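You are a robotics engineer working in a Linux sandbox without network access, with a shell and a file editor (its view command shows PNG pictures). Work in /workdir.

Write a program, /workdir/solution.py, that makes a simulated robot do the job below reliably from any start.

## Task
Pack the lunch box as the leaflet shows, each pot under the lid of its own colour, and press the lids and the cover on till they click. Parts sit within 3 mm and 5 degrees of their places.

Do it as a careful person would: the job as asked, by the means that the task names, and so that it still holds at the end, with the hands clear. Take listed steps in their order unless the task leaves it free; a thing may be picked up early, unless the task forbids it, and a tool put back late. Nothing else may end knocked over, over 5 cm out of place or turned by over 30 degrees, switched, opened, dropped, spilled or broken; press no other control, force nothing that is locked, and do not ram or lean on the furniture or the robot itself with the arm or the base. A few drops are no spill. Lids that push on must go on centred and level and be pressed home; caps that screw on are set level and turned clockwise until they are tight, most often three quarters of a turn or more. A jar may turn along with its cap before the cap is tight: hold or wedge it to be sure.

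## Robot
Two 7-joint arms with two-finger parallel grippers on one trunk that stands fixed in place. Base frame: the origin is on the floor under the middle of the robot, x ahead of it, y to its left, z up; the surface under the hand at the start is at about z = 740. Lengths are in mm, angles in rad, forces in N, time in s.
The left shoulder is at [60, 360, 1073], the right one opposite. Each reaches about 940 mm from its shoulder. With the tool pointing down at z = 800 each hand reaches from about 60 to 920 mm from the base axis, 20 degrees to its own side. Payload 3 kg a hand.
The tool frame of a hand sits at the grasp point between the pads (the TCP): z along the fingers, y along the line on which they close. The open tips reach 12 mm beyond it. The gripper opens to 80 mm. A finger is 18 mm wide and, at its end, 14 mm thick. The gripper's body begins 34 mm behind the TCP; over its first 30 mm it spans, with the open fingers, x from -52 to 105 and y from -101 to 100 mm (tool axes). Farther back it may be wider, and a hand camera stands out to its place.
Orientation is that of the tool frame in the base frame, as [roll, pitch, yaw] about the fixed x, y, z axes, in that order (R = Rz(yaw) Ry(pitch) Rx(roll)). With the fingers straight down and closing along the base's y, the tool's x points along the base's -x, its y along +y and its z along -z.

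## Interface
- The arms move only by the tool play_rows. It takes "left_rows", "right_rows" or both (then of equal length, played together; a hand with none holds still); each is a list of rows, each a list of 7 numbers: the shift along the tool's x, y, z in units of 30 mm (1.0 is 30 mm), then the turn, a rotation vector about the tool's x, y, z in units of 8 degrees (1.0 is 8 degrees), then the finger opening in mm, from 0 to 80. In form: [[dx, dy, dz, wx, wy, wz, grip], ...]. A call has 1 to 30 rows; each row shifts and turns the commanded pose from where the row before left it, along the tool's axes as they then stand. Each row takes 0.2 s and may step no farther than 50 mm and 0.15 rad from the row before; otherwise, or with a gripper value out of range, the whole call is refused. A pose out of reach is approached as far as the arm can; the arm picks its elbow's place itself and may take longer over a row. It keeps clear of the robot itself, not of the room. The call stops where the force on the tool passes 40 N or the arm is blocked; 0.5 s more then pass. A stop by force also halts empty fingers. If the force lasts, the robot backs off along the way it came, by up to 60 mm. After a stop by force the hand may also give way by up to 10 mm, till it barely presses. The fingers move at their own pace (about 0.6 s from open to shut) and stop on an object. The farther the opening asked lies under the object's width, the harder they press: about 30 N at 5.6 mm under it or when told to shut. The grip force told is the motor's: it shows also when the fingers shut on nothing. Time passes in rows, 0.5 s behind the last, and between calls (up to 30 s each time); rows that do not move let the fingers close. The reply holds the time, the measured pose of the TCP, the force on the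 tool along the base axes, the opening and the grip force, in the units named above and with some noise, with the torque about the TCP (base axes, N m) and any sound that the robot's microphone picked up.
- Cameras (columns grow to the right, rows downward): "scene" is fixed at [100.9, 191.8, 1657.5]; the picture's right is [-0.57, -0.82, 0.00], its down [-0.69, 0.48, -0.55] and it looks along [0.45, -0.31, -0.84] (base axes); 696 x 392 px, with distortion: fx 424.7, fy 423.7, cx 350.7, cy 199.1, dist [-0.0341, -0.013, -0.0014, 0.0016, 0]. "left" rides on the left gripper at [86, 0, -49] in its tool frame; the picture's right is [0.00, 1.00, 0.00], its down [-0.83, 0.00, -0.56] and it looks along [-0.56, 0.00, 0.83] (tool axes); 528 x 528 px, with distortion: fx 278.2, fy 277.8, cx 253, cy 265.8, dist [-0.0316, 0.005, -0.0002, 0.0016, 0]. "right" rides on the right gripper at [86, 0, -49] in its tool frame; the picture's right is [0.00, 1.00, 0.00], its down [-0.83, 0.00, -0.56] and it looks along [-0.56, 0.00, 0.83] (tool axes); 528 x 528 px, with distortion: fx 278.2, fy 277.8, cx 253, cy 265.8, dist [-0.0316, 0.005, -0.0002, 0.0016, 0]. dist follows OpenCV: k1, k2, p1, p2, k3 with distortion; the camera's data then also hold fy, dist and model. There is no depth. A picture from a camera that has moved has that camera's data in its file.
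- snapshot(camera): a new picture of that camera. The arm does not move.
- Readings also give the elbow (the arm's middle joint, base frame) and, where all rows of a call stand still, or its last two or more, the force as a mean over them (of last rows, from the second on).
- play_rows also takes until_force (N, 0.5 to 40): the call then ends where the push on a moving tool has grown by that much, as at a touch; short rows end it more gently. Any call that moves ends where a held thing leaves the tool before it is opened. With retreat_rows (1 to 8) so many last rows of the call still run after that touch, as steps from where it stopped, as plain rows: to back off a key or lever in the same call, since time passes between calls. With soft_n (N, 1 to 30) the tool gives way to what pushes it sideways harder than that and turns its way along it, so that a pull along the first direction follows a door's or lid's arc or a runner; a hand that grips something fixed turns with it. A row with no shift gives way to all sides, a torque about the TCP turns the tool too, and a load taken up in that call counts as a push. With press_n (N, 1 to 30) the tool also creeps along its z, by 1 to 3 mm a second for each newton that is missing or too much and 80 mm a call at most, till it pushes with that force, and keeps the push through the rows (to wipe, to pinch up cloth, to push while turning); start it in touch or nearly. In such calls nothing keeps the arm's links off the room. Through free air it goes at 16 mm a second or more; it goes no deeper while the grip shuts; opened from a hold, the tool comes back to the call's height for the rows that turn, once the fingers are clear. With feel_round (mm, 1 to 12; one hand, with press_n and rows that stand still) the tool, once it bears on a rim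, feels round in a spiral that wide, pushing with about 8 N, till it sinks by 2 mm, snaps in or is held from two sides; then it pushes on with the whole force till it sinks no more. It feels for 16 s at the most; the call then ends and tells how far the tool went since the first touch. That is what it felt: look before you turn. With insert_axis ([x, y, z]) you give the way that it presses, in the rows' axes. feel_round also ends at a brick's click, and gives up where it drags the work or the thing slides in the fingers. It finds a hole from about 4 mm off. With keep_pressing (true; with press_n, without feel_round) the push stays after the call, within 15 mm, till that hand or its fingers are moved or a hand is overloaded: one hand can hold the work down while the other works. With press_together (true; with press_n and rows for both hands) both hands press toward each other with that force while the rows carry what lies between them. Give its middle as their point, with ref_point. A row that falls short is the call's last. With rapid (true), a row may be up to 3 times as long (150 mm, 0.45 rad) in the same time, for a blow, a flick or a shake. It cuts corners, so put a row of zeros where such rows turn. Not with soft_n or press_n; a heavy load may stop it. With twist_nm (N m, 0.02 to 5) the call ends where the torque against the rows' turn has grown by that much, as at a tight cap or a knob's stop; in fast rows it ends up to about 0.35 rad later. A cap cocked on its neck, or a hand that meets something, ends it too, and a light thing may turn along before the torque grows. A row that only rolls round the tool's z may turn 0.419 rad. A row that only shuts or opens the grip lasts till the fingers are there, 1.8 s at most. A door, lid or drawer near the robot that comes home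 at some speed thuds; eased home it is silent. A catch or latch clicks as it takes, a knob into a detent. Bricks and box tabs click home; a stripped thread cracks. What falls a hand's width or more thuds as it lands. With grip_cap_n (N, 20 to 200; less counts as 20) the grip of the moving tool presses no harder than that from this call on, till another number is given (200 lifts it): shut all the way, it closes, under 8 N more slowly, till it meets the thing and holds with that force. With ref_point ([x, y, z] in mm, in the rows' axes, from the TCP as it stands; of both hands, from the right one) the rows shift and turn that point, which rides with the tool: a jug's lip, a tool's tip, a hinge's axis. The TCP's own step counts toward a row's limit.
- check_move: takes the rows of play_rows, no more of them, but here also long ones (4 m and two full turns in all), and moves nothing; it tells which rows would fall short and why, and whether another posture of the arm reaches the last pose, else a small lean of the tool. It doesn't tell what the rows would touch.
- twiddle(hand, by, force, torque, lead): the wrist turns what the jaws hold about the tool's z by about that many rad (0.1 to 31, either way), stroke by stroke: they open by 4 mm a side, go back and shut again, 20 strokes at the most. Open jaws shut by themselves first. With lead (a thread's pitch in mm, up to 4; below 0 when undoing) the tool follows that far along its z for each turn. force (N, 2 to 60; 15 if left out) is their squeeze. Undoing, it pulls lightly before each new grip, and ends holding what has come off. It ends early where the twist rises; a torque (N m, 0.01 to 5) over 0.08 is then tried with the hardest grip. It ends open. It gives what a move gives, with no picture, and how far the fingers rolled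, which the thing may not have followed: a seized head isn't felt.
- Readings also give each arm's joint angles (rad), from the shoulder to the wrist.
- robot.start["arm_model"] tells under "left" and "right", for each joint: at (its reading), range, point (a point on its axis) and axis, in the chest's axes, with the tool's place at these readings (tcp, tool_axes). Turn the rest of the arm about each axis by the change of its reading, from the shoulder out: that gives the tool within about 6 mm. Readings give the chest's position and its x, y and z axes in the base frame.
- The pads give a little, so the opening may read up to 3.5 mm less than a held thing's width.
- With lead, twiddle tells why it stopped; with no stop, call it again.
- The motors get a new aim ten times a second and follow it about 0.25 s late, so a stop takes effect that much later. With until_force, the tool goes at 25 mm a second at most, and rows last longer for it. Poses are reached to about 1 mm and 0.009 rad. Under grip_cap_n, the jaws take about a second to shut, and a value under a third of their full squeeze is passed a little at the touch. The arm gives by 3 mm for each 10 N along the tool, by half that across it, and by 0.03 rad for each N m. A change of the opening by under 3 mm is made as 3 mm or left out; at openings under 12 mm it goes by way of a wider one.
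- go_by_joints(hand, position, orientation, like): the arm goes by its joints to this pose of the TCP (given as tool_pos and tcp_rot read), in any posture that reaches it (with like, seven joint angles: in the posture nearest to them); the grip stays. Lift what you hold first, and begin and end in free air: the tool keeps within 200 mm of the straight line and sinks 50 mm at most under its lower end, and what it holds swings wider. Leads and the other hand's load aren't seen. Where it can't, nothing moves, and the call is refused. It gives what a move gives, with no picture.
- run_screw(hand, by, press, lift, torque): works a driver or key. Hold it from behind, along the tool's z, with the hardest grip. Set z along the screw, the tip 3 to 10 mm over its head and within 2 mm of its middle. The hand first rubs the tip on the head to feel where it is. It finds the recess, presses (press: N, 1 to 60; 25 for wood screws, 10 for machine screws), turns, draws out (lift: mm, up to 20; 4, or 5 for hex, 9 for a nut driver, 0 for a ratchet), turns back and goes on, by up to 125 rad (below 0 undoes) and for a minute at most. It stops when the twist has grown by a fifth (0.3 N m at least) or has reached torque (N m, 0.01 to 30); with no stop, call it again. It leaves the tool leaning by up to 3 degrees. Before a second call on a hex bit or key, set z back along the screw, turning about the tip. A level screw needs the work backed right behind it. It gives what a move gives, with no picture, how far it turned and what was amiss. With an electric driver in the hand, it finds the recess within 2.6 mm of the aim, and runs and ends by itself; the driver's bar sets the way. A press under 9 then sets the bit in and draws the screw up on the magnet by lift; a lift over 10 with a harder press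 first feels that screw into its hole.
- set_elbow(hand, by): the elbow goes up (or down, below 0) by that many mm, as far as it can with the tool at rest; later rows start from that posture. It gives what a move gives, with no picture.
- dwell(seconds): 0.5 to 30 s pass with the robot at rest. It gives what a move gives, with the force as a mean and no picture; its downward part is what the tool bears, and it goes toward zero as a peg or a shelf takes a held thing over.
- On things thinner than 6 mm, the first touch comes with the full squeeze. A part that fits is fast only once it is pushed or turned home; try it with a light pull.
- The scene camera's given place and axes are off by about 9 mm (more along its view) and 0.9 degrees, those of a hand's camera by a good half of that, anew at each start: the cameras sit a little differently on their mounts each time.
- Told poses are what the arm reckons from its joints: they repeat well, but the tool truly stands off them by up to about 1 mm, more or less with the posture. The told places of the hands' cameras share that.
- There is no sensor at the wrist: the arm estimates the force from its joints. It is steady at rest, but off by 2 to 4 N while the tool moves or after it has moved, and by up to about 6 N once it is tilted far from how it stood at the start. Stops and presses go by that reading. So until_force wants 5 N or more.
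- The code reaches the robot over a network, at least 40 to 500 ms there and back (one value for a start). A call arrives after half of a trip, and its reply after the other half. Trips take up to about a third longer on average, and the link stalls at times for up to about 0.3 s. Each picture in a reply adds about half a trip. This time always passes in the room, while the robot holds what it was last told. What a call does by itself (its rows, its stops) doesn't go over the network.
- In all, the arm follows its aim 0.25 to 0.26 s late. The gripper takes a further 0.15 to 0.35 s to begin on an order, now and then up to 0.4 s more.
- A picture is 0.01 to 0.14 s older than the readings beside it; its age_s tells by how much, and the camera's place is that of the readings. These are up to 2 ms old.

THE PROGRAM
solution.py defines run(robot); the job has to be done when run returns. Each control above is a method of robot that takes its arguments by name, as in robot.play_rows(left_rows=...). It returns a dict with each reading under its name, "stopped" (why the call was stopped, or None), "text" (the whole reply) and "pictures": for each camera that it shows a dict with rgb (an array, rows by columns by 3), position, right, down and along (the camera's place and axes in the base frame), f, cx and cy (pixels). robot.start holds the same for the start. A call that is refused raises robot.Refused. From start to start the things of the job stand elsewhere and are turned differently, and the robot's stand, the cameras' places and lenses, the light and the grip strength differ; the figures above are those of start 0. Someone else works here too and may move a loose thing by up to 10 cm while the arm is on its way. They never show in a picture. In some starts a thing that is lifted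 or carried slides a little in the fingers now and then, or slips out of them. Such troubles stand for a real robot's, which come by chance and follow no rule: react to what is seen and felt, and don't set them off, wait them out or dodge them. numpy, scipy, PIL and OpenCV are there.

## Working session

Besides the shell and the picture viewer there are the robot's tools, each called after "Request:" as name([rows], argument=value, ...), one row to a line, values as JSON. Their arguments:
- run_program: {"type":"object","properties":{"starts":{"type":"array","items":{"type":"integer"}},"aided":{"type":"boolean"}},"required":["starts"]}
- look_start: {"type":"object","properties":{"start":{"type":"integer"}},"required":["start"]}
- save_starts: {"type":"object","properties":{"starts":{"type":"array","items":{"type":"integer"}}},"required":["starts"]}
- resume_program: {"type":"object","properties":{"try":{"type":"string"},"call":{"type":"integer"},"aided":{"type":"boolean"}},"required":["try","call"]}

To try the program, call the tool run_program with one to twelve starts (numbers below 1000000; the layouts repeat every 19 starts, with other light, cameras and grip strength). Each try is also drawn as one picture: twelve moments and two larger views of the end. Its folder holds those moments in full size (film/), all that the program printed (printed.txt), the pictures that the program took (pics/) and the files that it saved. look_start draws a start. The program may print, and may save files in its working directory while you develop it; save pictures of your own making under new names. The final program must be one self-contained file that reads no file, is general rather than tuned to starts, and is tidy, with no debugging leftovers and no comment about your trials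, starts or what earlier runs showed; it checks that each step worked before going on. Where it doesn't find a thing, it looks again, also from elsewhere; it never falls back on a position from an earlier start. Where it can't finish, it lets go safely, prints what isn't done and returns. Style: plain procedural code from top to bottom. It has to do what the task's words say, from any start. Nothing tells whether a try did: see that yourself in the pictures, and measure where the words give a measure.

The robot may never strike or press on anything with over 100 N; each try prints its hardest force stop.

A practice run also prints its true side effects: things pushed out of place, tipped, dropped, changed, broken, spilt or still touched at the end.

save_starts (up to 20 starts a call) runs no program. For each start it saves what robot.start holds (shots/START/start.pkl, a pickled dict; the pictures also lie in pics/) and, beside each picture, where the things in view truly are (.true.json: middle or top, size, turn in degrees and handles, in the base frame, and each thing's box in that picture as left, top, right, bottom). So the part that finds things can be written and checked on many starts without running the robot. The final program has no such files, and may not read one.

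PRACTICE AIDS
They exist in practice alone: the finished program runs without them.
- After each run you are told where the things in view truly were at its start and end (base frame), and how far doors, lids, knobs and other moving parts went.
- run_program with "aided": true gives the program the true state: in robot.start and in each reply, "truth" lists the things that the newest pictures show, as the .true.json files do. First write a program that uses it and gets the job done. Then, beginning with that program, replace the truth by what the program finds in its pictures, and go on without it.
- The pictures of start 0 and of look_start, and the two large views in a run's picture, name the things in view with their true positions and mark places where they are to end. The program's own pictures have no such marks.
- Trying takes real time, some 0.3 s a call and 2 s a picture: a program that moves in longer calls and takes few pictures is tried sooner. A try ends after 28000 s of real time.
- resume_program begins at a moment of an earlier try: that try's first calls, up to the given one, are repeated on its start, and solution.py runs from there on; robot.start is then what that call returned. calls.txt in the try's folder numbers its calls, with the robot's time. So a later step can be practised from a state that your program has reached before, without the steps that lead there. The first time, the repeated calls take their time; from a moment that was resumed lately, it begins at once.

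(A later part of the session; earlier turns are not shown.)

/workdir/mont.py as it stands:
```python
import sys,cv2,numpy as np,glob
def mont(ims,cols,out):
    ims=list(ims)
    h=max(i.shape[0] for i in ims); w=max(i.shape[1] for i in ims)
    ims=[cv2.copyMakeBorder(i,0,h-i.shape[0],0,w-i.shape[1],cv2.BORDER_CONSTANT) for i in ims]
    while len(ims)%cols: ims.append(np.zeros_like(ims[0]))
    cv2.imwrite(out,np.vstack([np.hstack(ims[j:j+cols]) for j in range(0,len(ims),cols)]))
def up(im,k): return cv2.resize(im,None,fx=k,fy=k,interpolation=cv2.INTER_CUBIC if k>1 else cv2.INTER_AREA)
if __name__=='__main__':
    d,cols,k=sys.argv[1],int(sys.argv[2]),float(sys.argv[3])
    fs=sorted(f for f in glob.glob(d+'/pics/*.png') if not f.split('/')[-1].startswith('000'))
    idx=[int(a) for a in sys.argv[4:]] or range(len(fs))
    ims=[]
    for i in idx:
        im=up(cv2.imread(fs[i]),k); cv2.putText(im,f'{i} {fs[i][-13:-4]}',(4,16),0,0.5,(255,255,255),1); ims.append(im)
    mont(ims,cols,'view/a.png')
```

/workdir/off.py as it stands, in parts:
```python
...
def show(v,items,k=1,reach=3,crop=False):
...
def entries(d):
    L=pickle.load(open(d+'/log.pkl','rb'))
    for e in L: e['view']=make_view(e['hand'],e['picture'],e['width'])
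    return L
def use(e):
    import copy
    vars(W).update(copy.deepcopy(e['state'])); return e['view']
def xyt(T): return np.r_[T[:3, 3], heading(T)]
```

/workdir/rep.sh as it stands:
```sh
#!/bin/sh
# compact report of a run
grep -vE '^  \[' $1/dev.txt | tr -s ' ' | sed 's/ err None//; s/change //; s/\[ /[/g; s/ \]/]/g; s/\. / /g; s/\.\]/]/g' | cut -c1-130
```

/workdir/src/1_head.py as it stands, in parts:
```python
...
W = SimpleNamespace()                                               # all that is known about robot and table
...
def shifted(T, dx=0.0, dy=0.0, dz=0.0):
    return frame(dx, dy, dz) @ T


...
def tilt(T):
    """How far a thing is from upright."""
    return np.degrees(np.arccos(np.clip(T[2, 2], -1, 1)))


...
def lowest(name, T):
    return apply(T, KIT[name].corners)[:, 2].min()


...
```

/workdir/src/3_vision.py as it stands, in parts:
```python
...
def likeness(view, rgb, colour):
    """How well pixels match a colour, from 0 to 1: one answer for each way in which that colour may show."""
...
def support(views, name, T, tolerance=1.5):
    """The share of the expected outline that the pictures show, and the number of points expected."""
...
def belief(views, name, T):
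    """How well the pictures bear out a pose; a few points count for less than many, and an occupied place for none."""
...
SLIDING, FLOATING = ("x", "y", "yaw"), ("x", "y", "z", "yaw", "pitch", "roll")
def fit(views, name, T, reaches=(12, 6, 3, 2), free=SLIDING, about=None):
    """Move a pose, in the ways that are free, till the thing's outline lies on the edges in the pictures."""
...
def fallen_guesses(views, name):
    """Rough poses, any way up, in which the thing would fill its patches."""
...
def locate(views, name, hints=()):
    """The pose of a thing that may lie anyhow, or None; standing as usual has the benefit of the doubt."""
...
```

View /workdir/view/a.png

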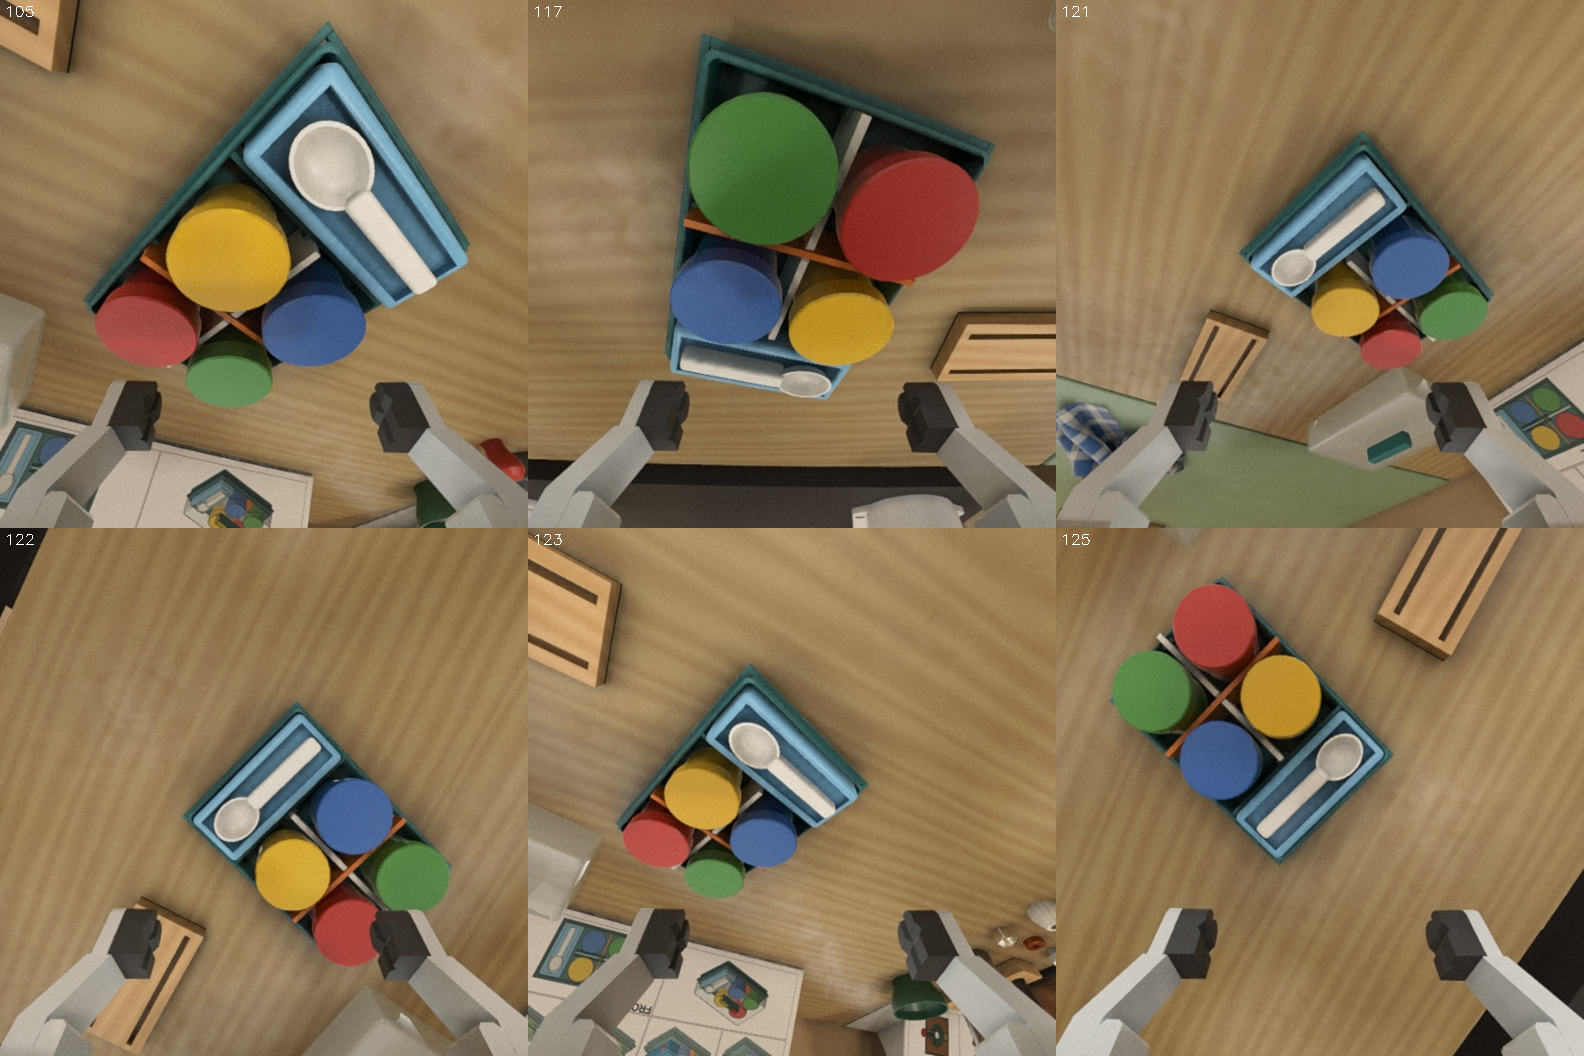

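```bash
cd /workdir && cat > t48.py <<'EOF'
from off import *
L=entries('runs/026_start117')
use(L[118]); V=[e['view'] for e in L[118:121]]
print(W.things.keys(), W.packed)
T=locate(V,'spoon'); print(xyt(T), tilt(T), belief(V,'spoon',T))
old=L[117]['state']['things']['spoon']; print('old',xyt(old), belief(V,'spoon',old))
V2=[e['view'] for e in L[121:127]]
print('close old', belief(V2,'spoon',old), [support([v],'spoon',old,2.0) for v in V2])
for G in fallen_guesses(V2,'spoon'):
    F=fit(V2,'spoon',G,(10,5,3,2),FLOATING); print(xyt(G),tilt(G),xyt(F),tilt(F),belief(V2,'spoon',F))
print(locate(V2,'spoon',[T]))
v=L[121]['view']
ims=[]
for v in V2[:3]+V:
    m=likeness(v,v.rgb,'white')[0]
    ims.append(np.dstack([(m*255).astype(np.uint8)]*3))
mont(ims,3,'view/a.png')
EOF
python3 t48.py
```

```text
dict_keys(['box', 'rack', 'white divider', 'orange divider', 'red pot', 'yellow pot', 'green pot', 'blue pot', 'red lid', 'yellow lid', 'blue lid', 'ice pack', 'green lid', 'cover']) ['white divider', 'orange divider', 'red pot', 'yellow pot', 'green pot', 'blue pot', 'red lid', 'yellow lid', 'green lid', 'blue lid', 'ice pack']
[ 484.99 -123.53  805.94   65.09] 59.43773950611174 0.37317784256559766
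old [ 495.29 -123.28  773.   -106.27] 0.6254980079681275
close old 0.7145669291338582 [(np.float64(0.8591549295774648), 71), (np.float64(0.987012987012987), 77), (np.float64(0.88), 75), (np.float64(0.7662337662337663), 77), (np.float64(1.0), 78), (np.float64(0.32857142857142857), 70)]
[ 494.6  -126.41  792.29   76.4 ] 5.193708993131783 [ 495.37 -126.6   790.99   76.64] 15.466984604507607 0.2541436464088398
[ 495.18 -126.62  809.73   76.7 ] 176.0182467351966 [ 491.82 -125.66  806.81   72.94] 168.836858566806 0.3076923076923077
[ 496.71 -106.76  771.88  -53.68] 70.61706973648903 [493.66 -98.3  770.69 -74.61] 52.06897773518879 0.17359413202933985
[ 497.9   -98.65  778.69 -121.89] 141.81850091664253 [ 505.36 -104.03  785.94 -152.61] 124.32088607439357 0.3075221238938053
[ 483.87 -101.16  777.01  164.55] 88.01773183394202 [ 477.37 -105.68  781.83  150.72] 98.40648527449329 0.21649484536082475
[ 495.   -117.29  790.14  -89.9 ] 15.962322554562167 [ 496.11 -116.61  780.52  -87.26] 20.72302370818875 0.19152276295133439
[ 492.61 -113.8   805.66  -87.05] 161.44318888251323 [ 495.92 -113.88  794.36  -95.29] 170.20774887441675 0.2857142857142857
[ 485.46 -103.25  758.59 -123.9 ] 41.25908676487986 [ 502.16 -105.18  760.84 -115.39] 21.469769281777815 0.23972602739726026
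[ 496.03 -103.55  766.74  -40.48] 76.11792391459922 [492.88 -98.99 776.97 -56.87] 63.0590921671757 0.22200392927308452
[ 493.63  -95.23  772.24 -111.05] 144.80145669910215 [ 487.04  -88.65  779.57 -104.97] 170.16923651305277 0.16085271317829458
[483.18 -98.05 770.84 145.07] 99.04291943035231 [485.23 -91.35 773.92 101.77] 132.5132259397517 0.15789473684210525
[ 511.85 -115.59  762.97  100.84] 28.584866716732453 [ 498.74 -124.36  775.46   92.26] 50.077281754472466 0.20670391061452514
[ 512.71 -124.57  777.61   84.31] 159.65138296138466 [ 514.26 -125.29  779.68   83.69] 152.31735815519806 0.2568306010928962
[ 517.16 -121.37  776.78  -77.28] 145.49886565097745 [ 509.64 -128.52  784.96  -93.12] 155.15571712006613 0.2780952380952381
[ 496.84 -106.08  769.32  -50.84] 71.90937136211922 [492.34 -99.88 761.97 -50.08] 62.990903498750676 0.012552301255230125
[ 498.13  -99.    776.14 -128.61] 135.95146782748856 [ 501.85 -106.25  792.06 -143.29] 127.19276810424053 0.2750455373406193
[ 483.44 -100.56  776.05  161.64] 89.22010920490175 [484.77 -93.54 777.77 108.96] 121.12120676541069 0.1596009975062344
[ 510.5  -114.25  766.43  105.21] 33.01729612827366 [ 502.71 -123.23  766.25   82.39] 23.240836304917355 0.12461059190031153
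[ 516.33 -123.06  778.72   96.38] 152.1165698320048 [ 512.06 -130.62  775.07  105.33] 127.70935824946798 0.006825938566552901
[ 517.17 -120.14  778.97  -73.63] 141.99498881293886 [ 510.09 -127.8   784.6   -92.88] 156.67591149238706 0.2787193973634652
[ 481.34 -101.37  811.64 -109.51] 49.8507737363385 [ 484.37 -102.43  804.27  -97.76] 49.626879285303744 0.13774597495527727
[ 487.11 -102.39  809.92  -81.47] 57.59944508448843 [ 491.62 -101.78  804.89  -42.51] 75.57289926298263 0.23465703971119134
[ 486.88  -90.91  822.28 -119.6 ] 129.6688671006705 [ 489.76  -89.34  819.02 -117.05] 134.70391578326792 0.16885245901639345
[482.39 -89.71 817.32  90.81] 122.00408513295517 [485.1  -90.75 813.13  87.14] 125.21098735110492 0.15232974910394265
[ 564.12  -98.95  786.08 -125.25] 50.969285188312384 [ 566.9  -100.21  790.63 -112.63] 53.71223648744657 0.06572769953051644
[ 566.    -99.19  785.93 -108.87] 55.704361729096085 [ 566.07 -101.68  791.65 -103.16] 57.537846064440785 0.07246376811594203
[ 567.13  -89.01  795.59 -114.51] 126.76811018407832 [ 570.92  -86.54  796.64 -110.8 ] 126.4657488486842 0.04576659038901602
[ 512.39  -63.87  755.8  -105.87] 53.75029684674184 [ 511.41  -65.78  753.12 -105.38] 56.16837832305165 0.18406593406593408
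[ 516.22  -54.98  768.59 -113.04] 126.47060988623626 [ 513.84  -65.65  772.91 -109.38] 126.13518149793252 0.20430107526881722
[514.73 -52.64 764.61  79.5 ] 122.79365139201869 [513.08 -52.88 756.83  67.12] 123.52906209012696 0.18873239436619718
None
```

View /workdir/view/a.png

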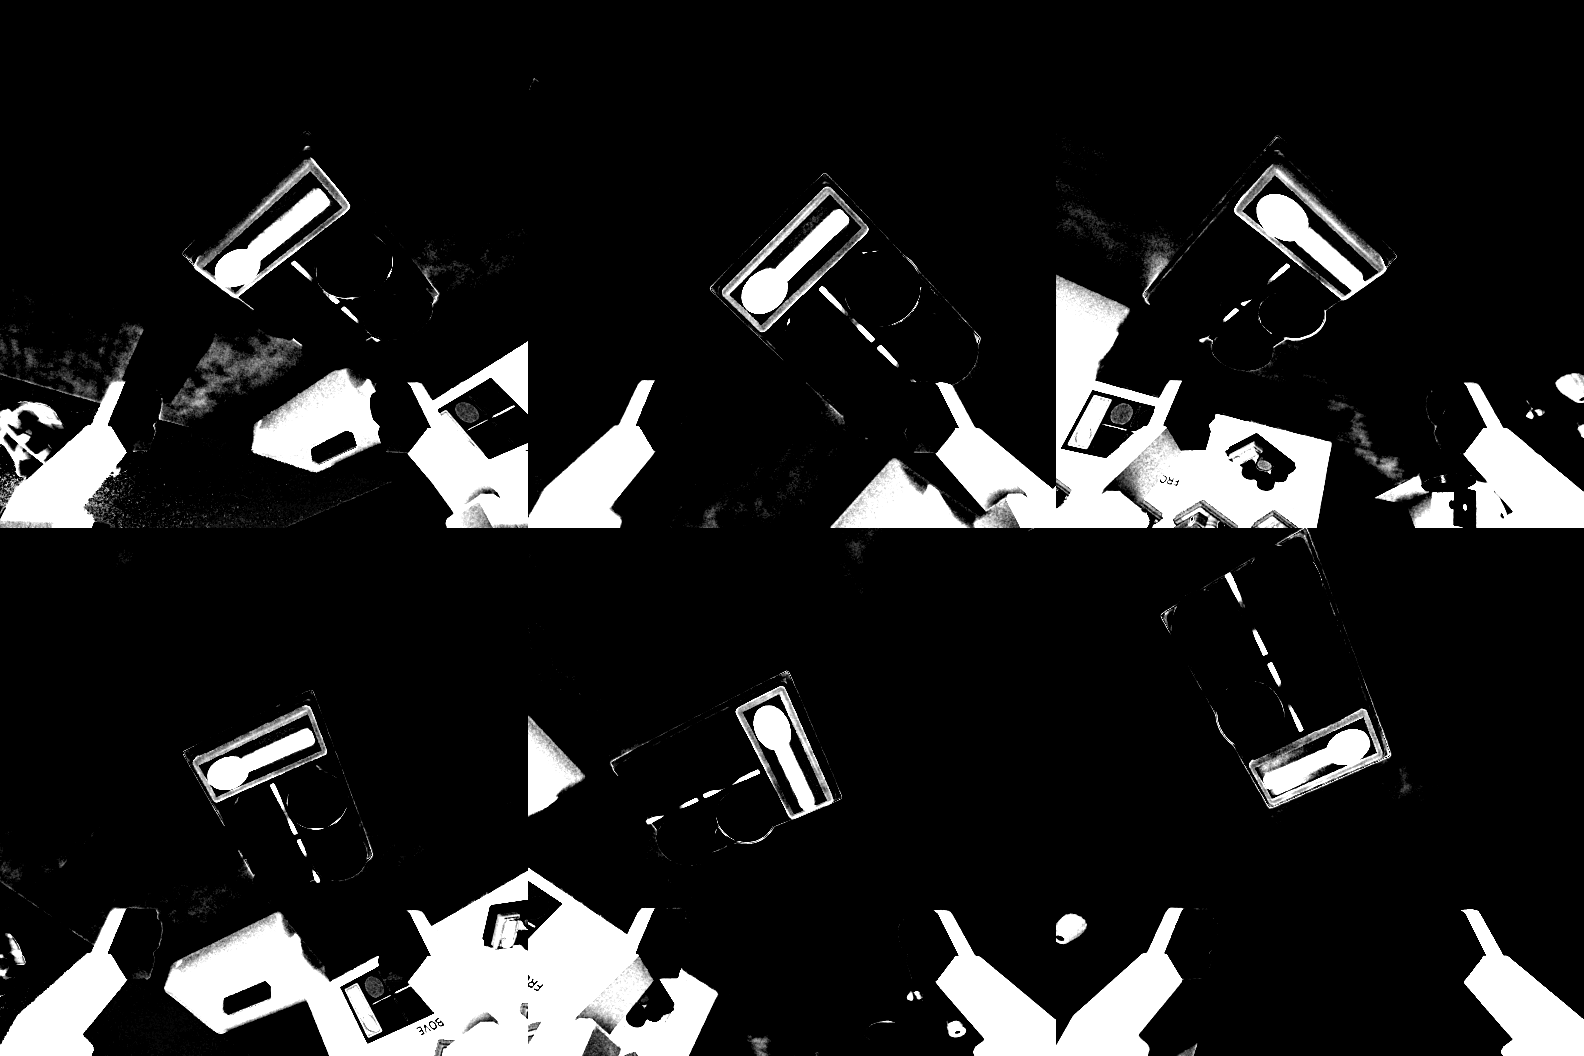

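```bash
cd /workdir && for k in 113 119 120 122; do echo == $k; ./rep.sh runs/026_start$k | grep -vE '^(SPOT|HOLD|PLACED|INSERTED|PRESSED)' | tail -14; done
```

```text
== 113
TAKE white divider right ferry cost 547 slant 90/31 w 32 [575 -278 751 124] 
FOUND white divider pics 64-72 [575 -278 751 124] err [0.8 0.3 0.5] tilt 61/61 9s
TAKE white divider right ferry cost 600 slant 90/31 w 32 [575 -278 751 124] 
TAKE white divider right ferry cost 609 slant 90/31 w 32 [575 -278 751 124] 
FOUND white divider pics 75-83 [575 -278 751 124] err [0.9 0.2 0.3] tilt 61/61 8s
TAKE white divider right ferry cost 690 slant 90/30 w 32 [575 -278 751 124] 
TAKE white divider right ferry cost 698 slant 90/30 w 32 [574 -278 751 124] 
FOUND white divider pics 86-94 [575 -278 750 124] err [0.8 0.1 0.2] tilt 61/61 9s
TAKE white divider right ferry cost 769 slant 90/30 w 32 [575 -278 750 124] 
TAKE white divider right ferry cost 769 slant 90/30 w 32 [575 -278 750 124] 
FOUND white divider pics 97-105 [575 -278 751 124] err [0.8 0.1 0.3] tilt 61/61 8s
TAKE white divider right pack cost 791 slant 90/30 w 32 [575 -278 751 124] PASS
TROUBLE the white divider did not go into its place
FINAL wd 142.0/-2/42/T61 od 233.3/0/78 rp 114.6/-4 yp 330.5/-4 gp 270.8/-4 bp 198.7/-4 rl 120.5/-37 yl 111.2/-37 gl 376.0/-37 bl 3
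== 119
TAKE orange divider right pack cost 1068 slant 90/27 w 32 [612 -144 756 -39] PASS
FOUND orange divider pics 85-93 [612 -144 756 142] err [-0.6 0.8 0] tilt 117/117 8s
TAKE orange divider right ferry cost 1072 slant 90/27 w 32 [612 -144 756 142] 
FOUND orange divider pics 95-103 [612 -145 756 -38] err [-0.6 0.8 -0] tilt 116/117 7s
TAKE orange divider left pack cost 1077 slant 90/26 w 32 [612 -145 756 -38] PASS
FOUND orange divider pics 105-113 [612 -144 756 142] err [-0.5 0.8 0] tilt 116/117 6s
TAKE orange divider right ferry cost 1072 slant 90/26 w 32 [612 -144 756 142] 
FOUND orange divider pics 115-123 [612 -145 756 -36] err [-0.7 0.5 0.1] tilt 117/117 6s
TAKE orange divider right ferry cost 1055 slant 90/27 w 32 [612 -145 756 -36] 
FOUND orange divider pics 125-133 [612 -146 757 146] err [0.1 0.7 0.4] tilt 118/118 5s
TAKE orange divider right pack cost 1107 slant 90/28 w 32 [612 -146 757 146] PASS
FOUND orange divider pics 135-143 [612 -146 757 146] err [-0 0.8 0.4] tilt 118/118 7s
TROUBLE the orange divider is out of reach
FINAL wd 0.7/0/-0 od 154.1/-11/-32/T118 rp 153.0/-4 yp 194.3/-4 gp 206.8/-4 bp 259.3/-4 rl 200.8/-37 yl 157.3/-37 gl 145.9/-37 bl 
== 120
TAKE yellow lid right pack cost 1 slant 0/0 w 56 [661 -39 777 45] 
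TAKE green lid right pack cost 1 slant 0/0 w 56 [607 129 740 90] 
TAKE green lid right pack cost 1 slant 0/0 w 56 [598 28 777 45] 
TAKE blue lid left pack cost 24 slant 0/0 w 56 [833 287 740 -28] 
DROP blue lid 0 15
FOUND blue lid pics 85-93 [800 247 740 36] err [-0.2 -1 0] tilt 0/0 9s
TAKE blue lid left pack cost 4 slant 0/0 w 56 [800 247 740 96] 
TAKE ice pack right pack cost 1 slant 0/0 w 47 [329 -214 740 152] 
TAKE spoon right ferry cost 41 slant 24/24 w 12 [458 -380 740 18] 
TAKE spoon right pack cost 1 slant 0/0 w 12 [486 -82 740 30] 
DROP spoon 2 7
FOUND spoon pics 105-113 [563 -63 768 25] err [0.5 -0.4 -2.7] tilt 53/57 13s
TROUBLE the spoon is out of reach
FINAL wd 0.6/0/-0 od 0.6/0/-0 rp 0.4/0 yp 0.6/0 gp 1.0/0 bp 1.2/0 rl 0.4/0 yl 0.6/0 gl 1.0/0 bl 1.2/0 ip 1.1/0/-0 ss 76.0/-5/28/T5
== 122
TAKE blue pot left pack cost 1 slant 0/0 w 49 [679 160 740 -58] 
TAKE red lid right pack cost 0 slant 0/0 w 56 [563 22 740 88] 
TAKE red lid right pack cost 1 slant 0/0 w 56 [616 -180 777 30] 
TAKE yellow lid right pack cost 9 slant 0/0 w 56 [768 -53 740 26] 
TAKE green lid right pack cost 1 slant 0/0 w 56 [334 -20 740 134] 
DROP green lid 2 15
FOUND green lid pics 79-87 [414 -46 740 178] err [-0.3 1.2 0] tilt 0/0 2s
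TAKE green lid right pack cost 0 slant 0/0 w 56 [414 -46 740 88] 
TAKE blue lid left pack cost 4 slant 0/0 w 56 [806 158 740 -60] 
TAKE ice pack right pack cost 20 slant 0/0 w 47 [752 -176 740 107] 
DROP ice pack 1 8
FOUND ice pack pics 95-103 [683 -160 753 83] err [-0.7 1.4 0.4] tilt 38/37 12s
TROUBLE the ice pack is out of reach
FINAL wd 0.5/0/0 od 0.5/0/0 rp 0.6/0 yp 0.4/0 gp 1.5/0 bp 1.6/0 rl 0.6/0 yl 0.4/0 gl 1.5/0 bl 1.6/0 ip 193.4/5/8/T37 ss 272.8/-33/
```

```bash
cd /workdir && cat > t49.py <<'EOF'
from off import *
ims=[]
for k,idx in ((113,(67,68,70,71)),(119,(88,89,91,92)),(120,(108,109,111,112)),(122,(98,99,101,102))):
    L=entries('runs/026_start%d'%k)
    for i in idx:
        ims.append(L[i]['view'].rgb[60:420,64:464,::-1].copy())
mont(ims,4,'view/a.png')
EOF
python3 t49.py
```

```text
(no output)
```

View /workdir/view/a.png

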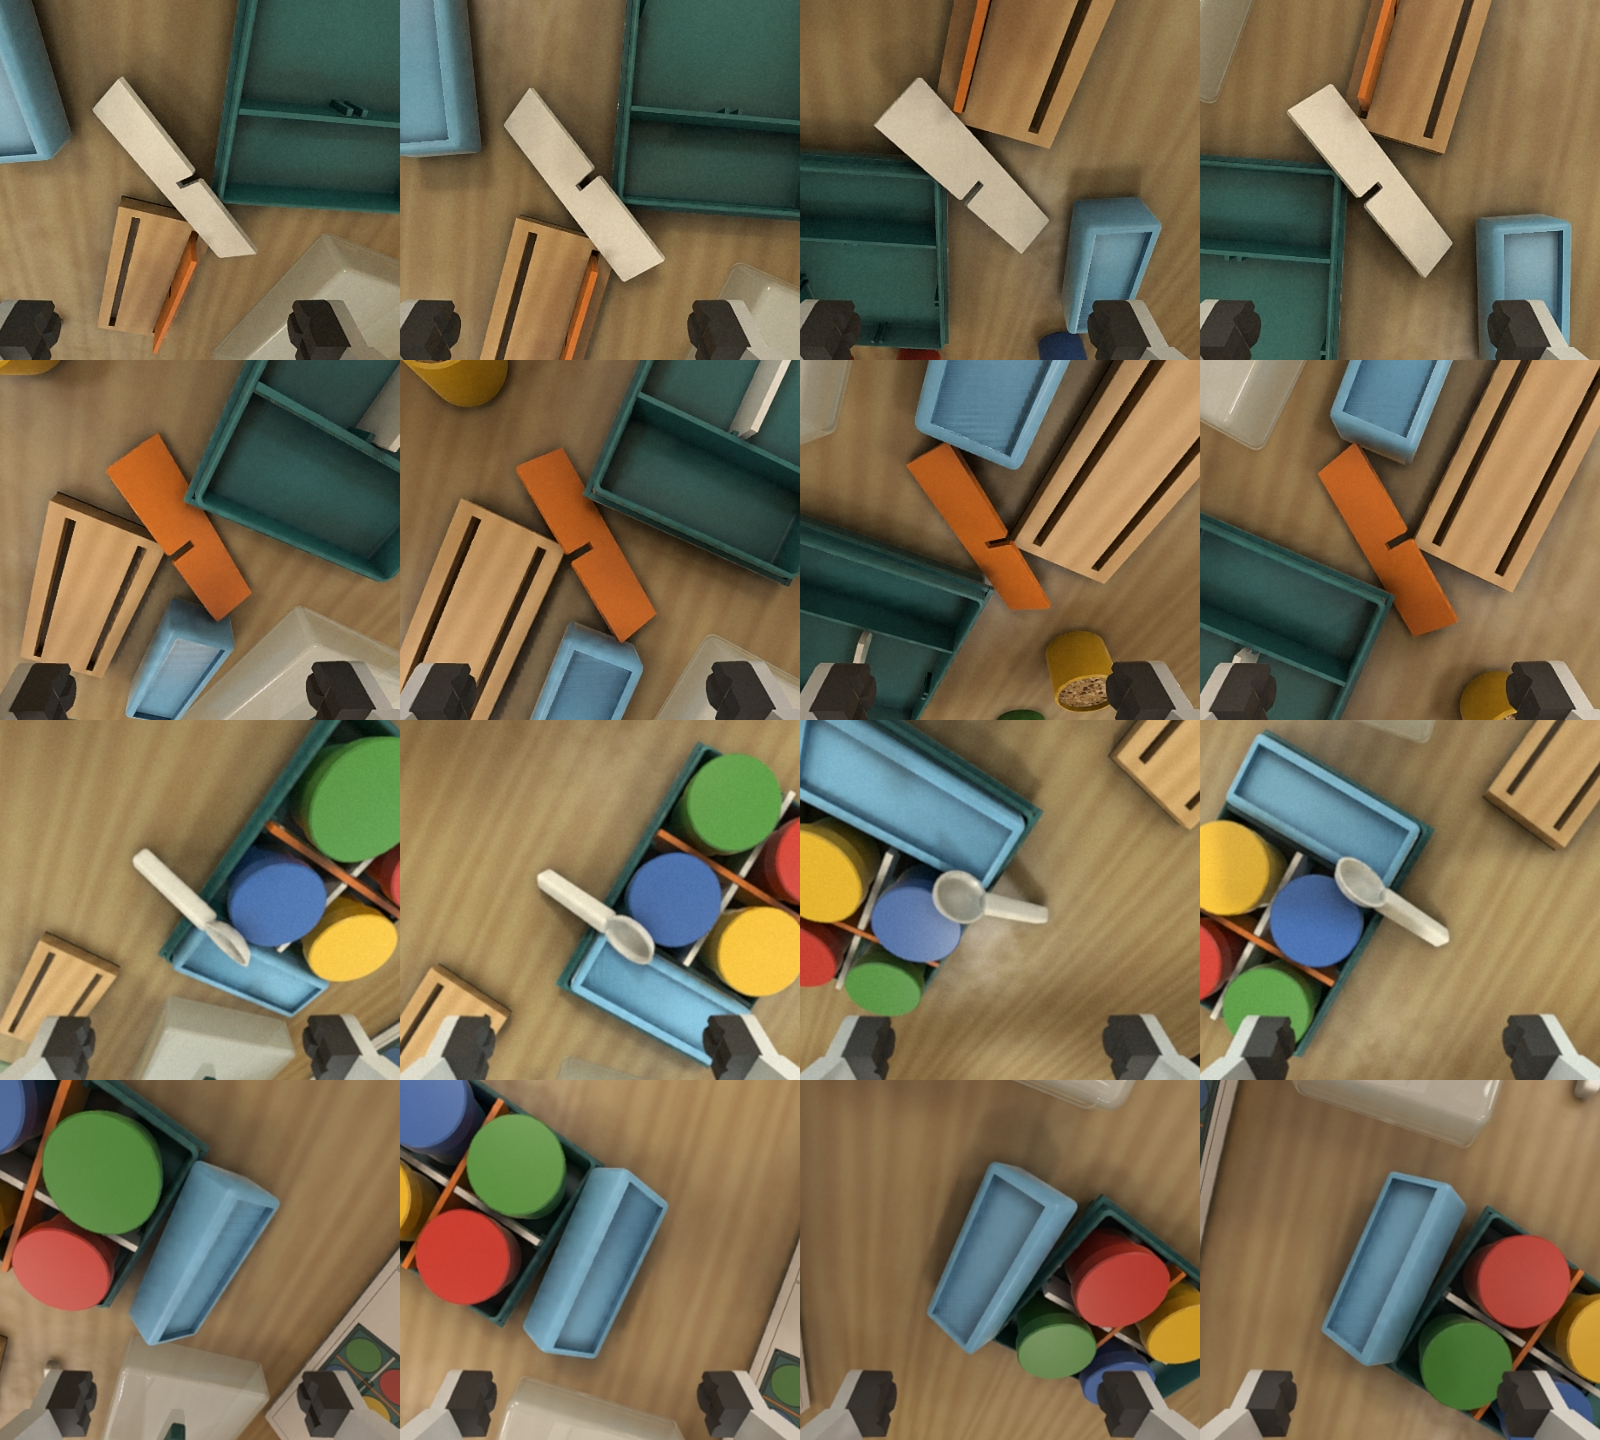

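```bash
cd /workdir && ./rep.sh runs/026_start121 | grep -A40 'DROP cover' | grep -v PLACED | head -40;  ./rep.sh runs/026_start118 | grep -E -A8 'DROP .* lid'; ./rep.sh runs/026_start114 | grep -B8 -A8 'False 0'
```

```text
DROP cover 1 13
FOUND cover pics 110-118 [743 -264 760 73] err [-3.1 -0.3 7.1] tilt 10/8 3s
TAKE cover right ferry cost 5 slant 0/10 w 14 [743 -264 760 73] 
SPOT cover True 0.07/117 [-3.9 -0.4 0.6 0.4] err [-3.9 -4.1 7.1] tilt 10/8
FOUND cover pics 120-128 [742 -264 762 73] err [-3.5 -0.4 8.9] tilt 11/8 4s
TAKE cover right ferry cost 13 slant 0/11 w 14 [742 -264 762 73] 
SPOT cover True 0.09/137 [-0.3 -0.8 0.1 0.8] err [-2.7 -0.9 8.9] tilt 11/8
FOUND cover pics 130-138 [743 -263 760 73] err [-3.1 0.1 7.4] tilt 10/8 5s
TAKE cover right ferry cost 12 slant 0/10 w 14 [743 -263 760 73] 
SPOT cover True 0.53/99 [-5.5 -1 0.9 0.5] err [-3.8 -5.5 7.4] tilt 10/8
FOUND cover pics 140-148 [743 -264 760 73] err [-3 -0.3 6.7] tilt 10/8 4s
TAKE cover right ferry cost 85 slant 0/10 w 14 [743 -264 760 73] 
SPOT cover True 0.06/117 [-3.9 -0.4 0.6 0.3] err [-3.7 -4.1 6.7] tilt 10/8
FOUND cover pics 150-158 [735 -262 760 74] err [-3 -0.4 7.1] tilt 10/8 4s
TAKE cover right ferry cost 92 slant 0/10 w 14 [735 -262 760 74] 
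SPOT cover True 0.55/137 [0.5 -1.3 0.1 0.2] err [-1.6 -0.3 7.1] tilt 10/8
FOUND cover pics 160-168 [727 -263 756 77] err [-2.5 0.7 7.4] tilt 8/5 4s
TAKE cover right ferry cost 4 slant 0/8 w 14 [727 -263 756 77] 
SPOT cover True 0.62/116 [-4.5 -1.2 0.5 0.4] err [-2.3 -3.9 7.4] tilt 8/5
FOUND cover pics 170-178 [725 -263 752 77] err [-1.7 0.4 3.1] tilt 6/5 5s
TAKE cover right ferry cost 10 slant 0/6 w 14 [725 -263 752 77] 
SPOT cover True 0.84/135 [1.8 -0.3 -0.2 0.1] err [-1 2.1 3.1] tilt 6/5
SPOT box True 0.86/197 [0.2 -0.2 0 0] err [-0.6 -0.2 0] tilt 0/0
SPOT box True 0.90/196 [-0.1 -0 0 -0] err [-0.5 -0.2 0] tilt 0/0
TAKE cover right pack cost 1 slant 0/0 w 14 [463 -10 741 90] 
SPOT cover True 1.00/114 [-4.2 1.5 -0 0.3] err [0 -0.2 1.2] tilt 0/0
HOLD cover [-0.4 -0.6 0 -0.1] 0.83/96 err [-1.6 -1 0.7] tilt 0/0
INSERTED cover True 14 calls
PRESSED True 62.6
FINAL wd 0.9/0/0 od 1.6/0/0 rp 1.6/0 yp 1.7/0 gp 1.3/0 bp 0.8/0 rl 1.6/0 yl 1.7/0 gl 1.3/0 bl 0.8/0 ip 1.1/0/0 ss 1.0/0/0 cc 0.0/1
DROP yellow lid 2 5
FOUND yellow lid pics 64-72 [467 -11 759 -177] err [0.2 -0 -0.3] tilt 44/45 10s
TAKE yellow lid left ferry cost 8 slant 30/14 w 56 [467 -11 759 -77] 
SPOT yellow lid True 0.80/105 [0.3 0.3 -0.3 1.3] err [0.5 -0.4 -0.3] tilt 44/45
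FOUND yellow lid pics 74-82 [467 -11 759 -21] err [0.4 0.3 0.6] tilt 44/44 11s
TAKE yellow lid right ferry cost 8 slant 30/14 w 56 [467 -11 759 -77] 
SPOT yellow lid True 1.00/96 [-0.4 -0.5 0.3 0.3] err [-0.2 0.7 0.6] tilt 44/44
FOUND yellow lid pics 84-92 [467 -11 758 0] err [0.4 -0.3 -0.2] tilt 43/44 11s
TAKE yellow lid right ferry cost 12 slant 30/22 w 56 [467 -11 758 -77] 
TAKE white divider right pack cost 7 slant 0/0 w 4 [535 -443 744 92] 
SPOT white divider True 1.00/95 [0.2 0.6 0 -0.1] err [-0.9 0.3 0] tilt 0/0
DROP white divider 2 10
FOUND white divider pics 22-30 [588 -364 742 94] err [-0.6 -0.7 0] tilt 90/90 7s
TAKE white divider right pack cost 77 slant 90/0 w 32 [588 -364 742 94] PASS
SPOT white divider True 0.87/139 [-3.3 0 -0.3 -0] err [-0.8 -4 0] tilt 90/90
HANDED True
INSERTED white divider False 0 calls
HOLD white divider [4.4 -0.2 0 -0.5] 0.88/76 err [-0.2 0.8 3.2] tilt 0/5
TAKE white divider right pack cost 7 slant 0/0 w 4 [534 -443 744 92] 
SPOT white divider False 0.00/95 [-0 0 0 -0] err [74.1 -133.7 -30] tilt 0/0
FOUND white divider pics 34-42 [459 -309 774 91] err [-0.8 -0.3 0.4] tilt 0/0 8s
TAKE white divider right pack cost 0 slant 0/0 w 4 [459 -309 774 91] 
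SPOT white divider True 1.00/173 [-0.1 0 0 0] err [-0.8 -0.5 0.4] tilt 0/0
HOLD white divider [-0.2 0.2 0 -0.2] 0.81/133 err [-1.1 -0.4 -0.3] tilt 2/1
SPOT box True 0.99/355 [-0.7 -0 0 0] err [-0.2 -0.3 0] tilt 0/0
INSERTED white divider True 10 calls
SPOT box True 0.99/403 [0.4 -0.1 0 0.1] err [-0.4 0 0] tilt 0/0
PLACED white divider True [0.26 0.35] 0.98/103
--
TAKE yellow pot right pack cost 4 slant 0/0 w 49 [731 50 740 80] 
SPOT yellow pot True 0.90/126 [0.1 -0.1 0 -0] err [-0.5 -0.4 0] tilt 0/0
HOLD yellow pot [0.7 -0 -0 0] 0.95/131 err [-0.4 0.1 0.3] tilt 0/0
SPOT box True 0.98/305 [0 0.4 0 -0.1] err [-0.3 -0.2 0] tilt 0/0
INSERTED yellow pot True 10 calls
SPOT box True 0.97/370 [-0 0.1 0 0] err [-0.3 -0.2 0] tilt 0/0
PLACED yellow pot True [-0.66 0.74] 1.00/67
TAKE green pot right pack cost 1 slant 0/0 w 49 [360 -181 740 79] 
SPOT green pot False 0.00/129 [0 -0 0 0] err [-72.4 -21.2 0] tilt 0/0
FOUND green pot pics 66-74 [432 -160 740 46] err [0.3 0.2 0] tilt 0/0 2s
TAKE green pot right pack cost 1 slant 0/0 w 49 [432 -160 740 76] 
SPOT green pot True 0.98/129 [0.4 -0.2 0 0] err [0.5 0.5 0] tilt 0/0
HOLD green pot [0.5 -0.3 0 -0] 0.95/130 err [-0.3 -0.9 -0] tilt 0/0
SPOT box True 0.97/279 [0.2 0.1 0 -0.1] err [-0.5 -0.2 0] tilt 0/0
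INSERTED green pot True 10 calls
SPOT box True 0.95/309 [-0.3 -0.2 0 0] err [-0.2 -0.2 0] tilt 0/0
PLACED green pot True [-0.33 0.09] 0.91/45
```

```bash
cd /workdir && cat > t50.py <<'EOF'
from off import *
L=entries('runs/026_start121')
use(L[113]); V=[e['view'] for e in L[113:119]]
T=L[119]['state']['things']['cover']
print(xyt(T),tilt(T),belief(V,'cover',T), lowest('cover',T))
print([t for t in L[116]['truth'] if 'cover' in t['name']])
for dz in (0,-4,-7,-10):
    F=fit(V,'cover',shifted(T,dz=dz),(10,5,3,2),FLOATING); print(dz,xyt(F),tilt(F),belief(V,'cover',F),lowest('cover',F))
for G in fallen_guesses(V,'cover'):
    F=fit(V,'cover',G,(10,5,3,2),FLOATING); print(xyt(G),tilt(G),xyt(F),tilt(F),belief(V,'cover',F))
mont([show(v,[('cover',T)],4,crop=True) for v in V]+[v.rgb[:,:,::-1].copy() for v in V[:3]],3,'view/a.png')
EOF
python3 t50.py
```

```text
[ 743.03 -263.74  760.06   72.84] 9.861473349344719 0.29365079365079366 740.0
[{'name': 'lunch box cover', 'centre': [748.0, -268.0, 781.0], 'size': [194.0, 133.0, 57.0], 'yaw': -108.0, 'tilt': 8, 'foot_top_z': [740.0, 823.0]}]
0 [ 743.17 -262.86  754.44   72.84] 9.825551609371576 0.6926829268292682 734.4494610322475
-4 [ 743.13 -262.82  754.47   72.85] 9.882725359791275 0.6894308943089431 734.3664782148841
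-7 [ 743.16 -262.82  754.47   72.85] 9.872454373205253 0.697560975609756 734.379210882078
-10 [ 743.17 -262.85  754.45   72.84] 9.811808155387386 0.6926829268292682 734.4838058777631
[ 748.96 -262.98  751.49   71.78] 10.045781117971226 [ 743.15 -262.84  754.46   72.85] 9.861473349344681 0.6926829268292682
[ 883.23 -271.24  749.12   -8.  ] 12.416323520773284 [ 894.35 -269.58  748.35  -17.4 ] 3.5449150423177707 0.18087855297157623
[ 790.8  -161.08  743.25   93.07] 30.382982441448913 [ 796.84 -139.32  726.07   90.3 ] 20.704966455136958 0.14655172413793102
[ 669.5  -191.43  765.4   158.45] 33.918053873131356 [ 674.13 -196.29  762.48  157.31] 41.13989656153589 0.11132437619961613
[ 889.58 -284.04  745.71  167.84] 24.823683040379635 [ 905.03 -303.66  752.86  162.2 ] 48.40269417943186 0.24225352112676057
[ 667.65 -174.71  744.27   -3.99] 14.554908868638696 [ 658.3  -131.34  716.25   -5.39] 29.829551521450995 0.40114613180515757
[ 777.5  -180.52  770.78   86.45] 33.86970325033838 [ 780.76 -181.34  766.45   86.08] 33.035204877888354 0.0022522522522522522
```

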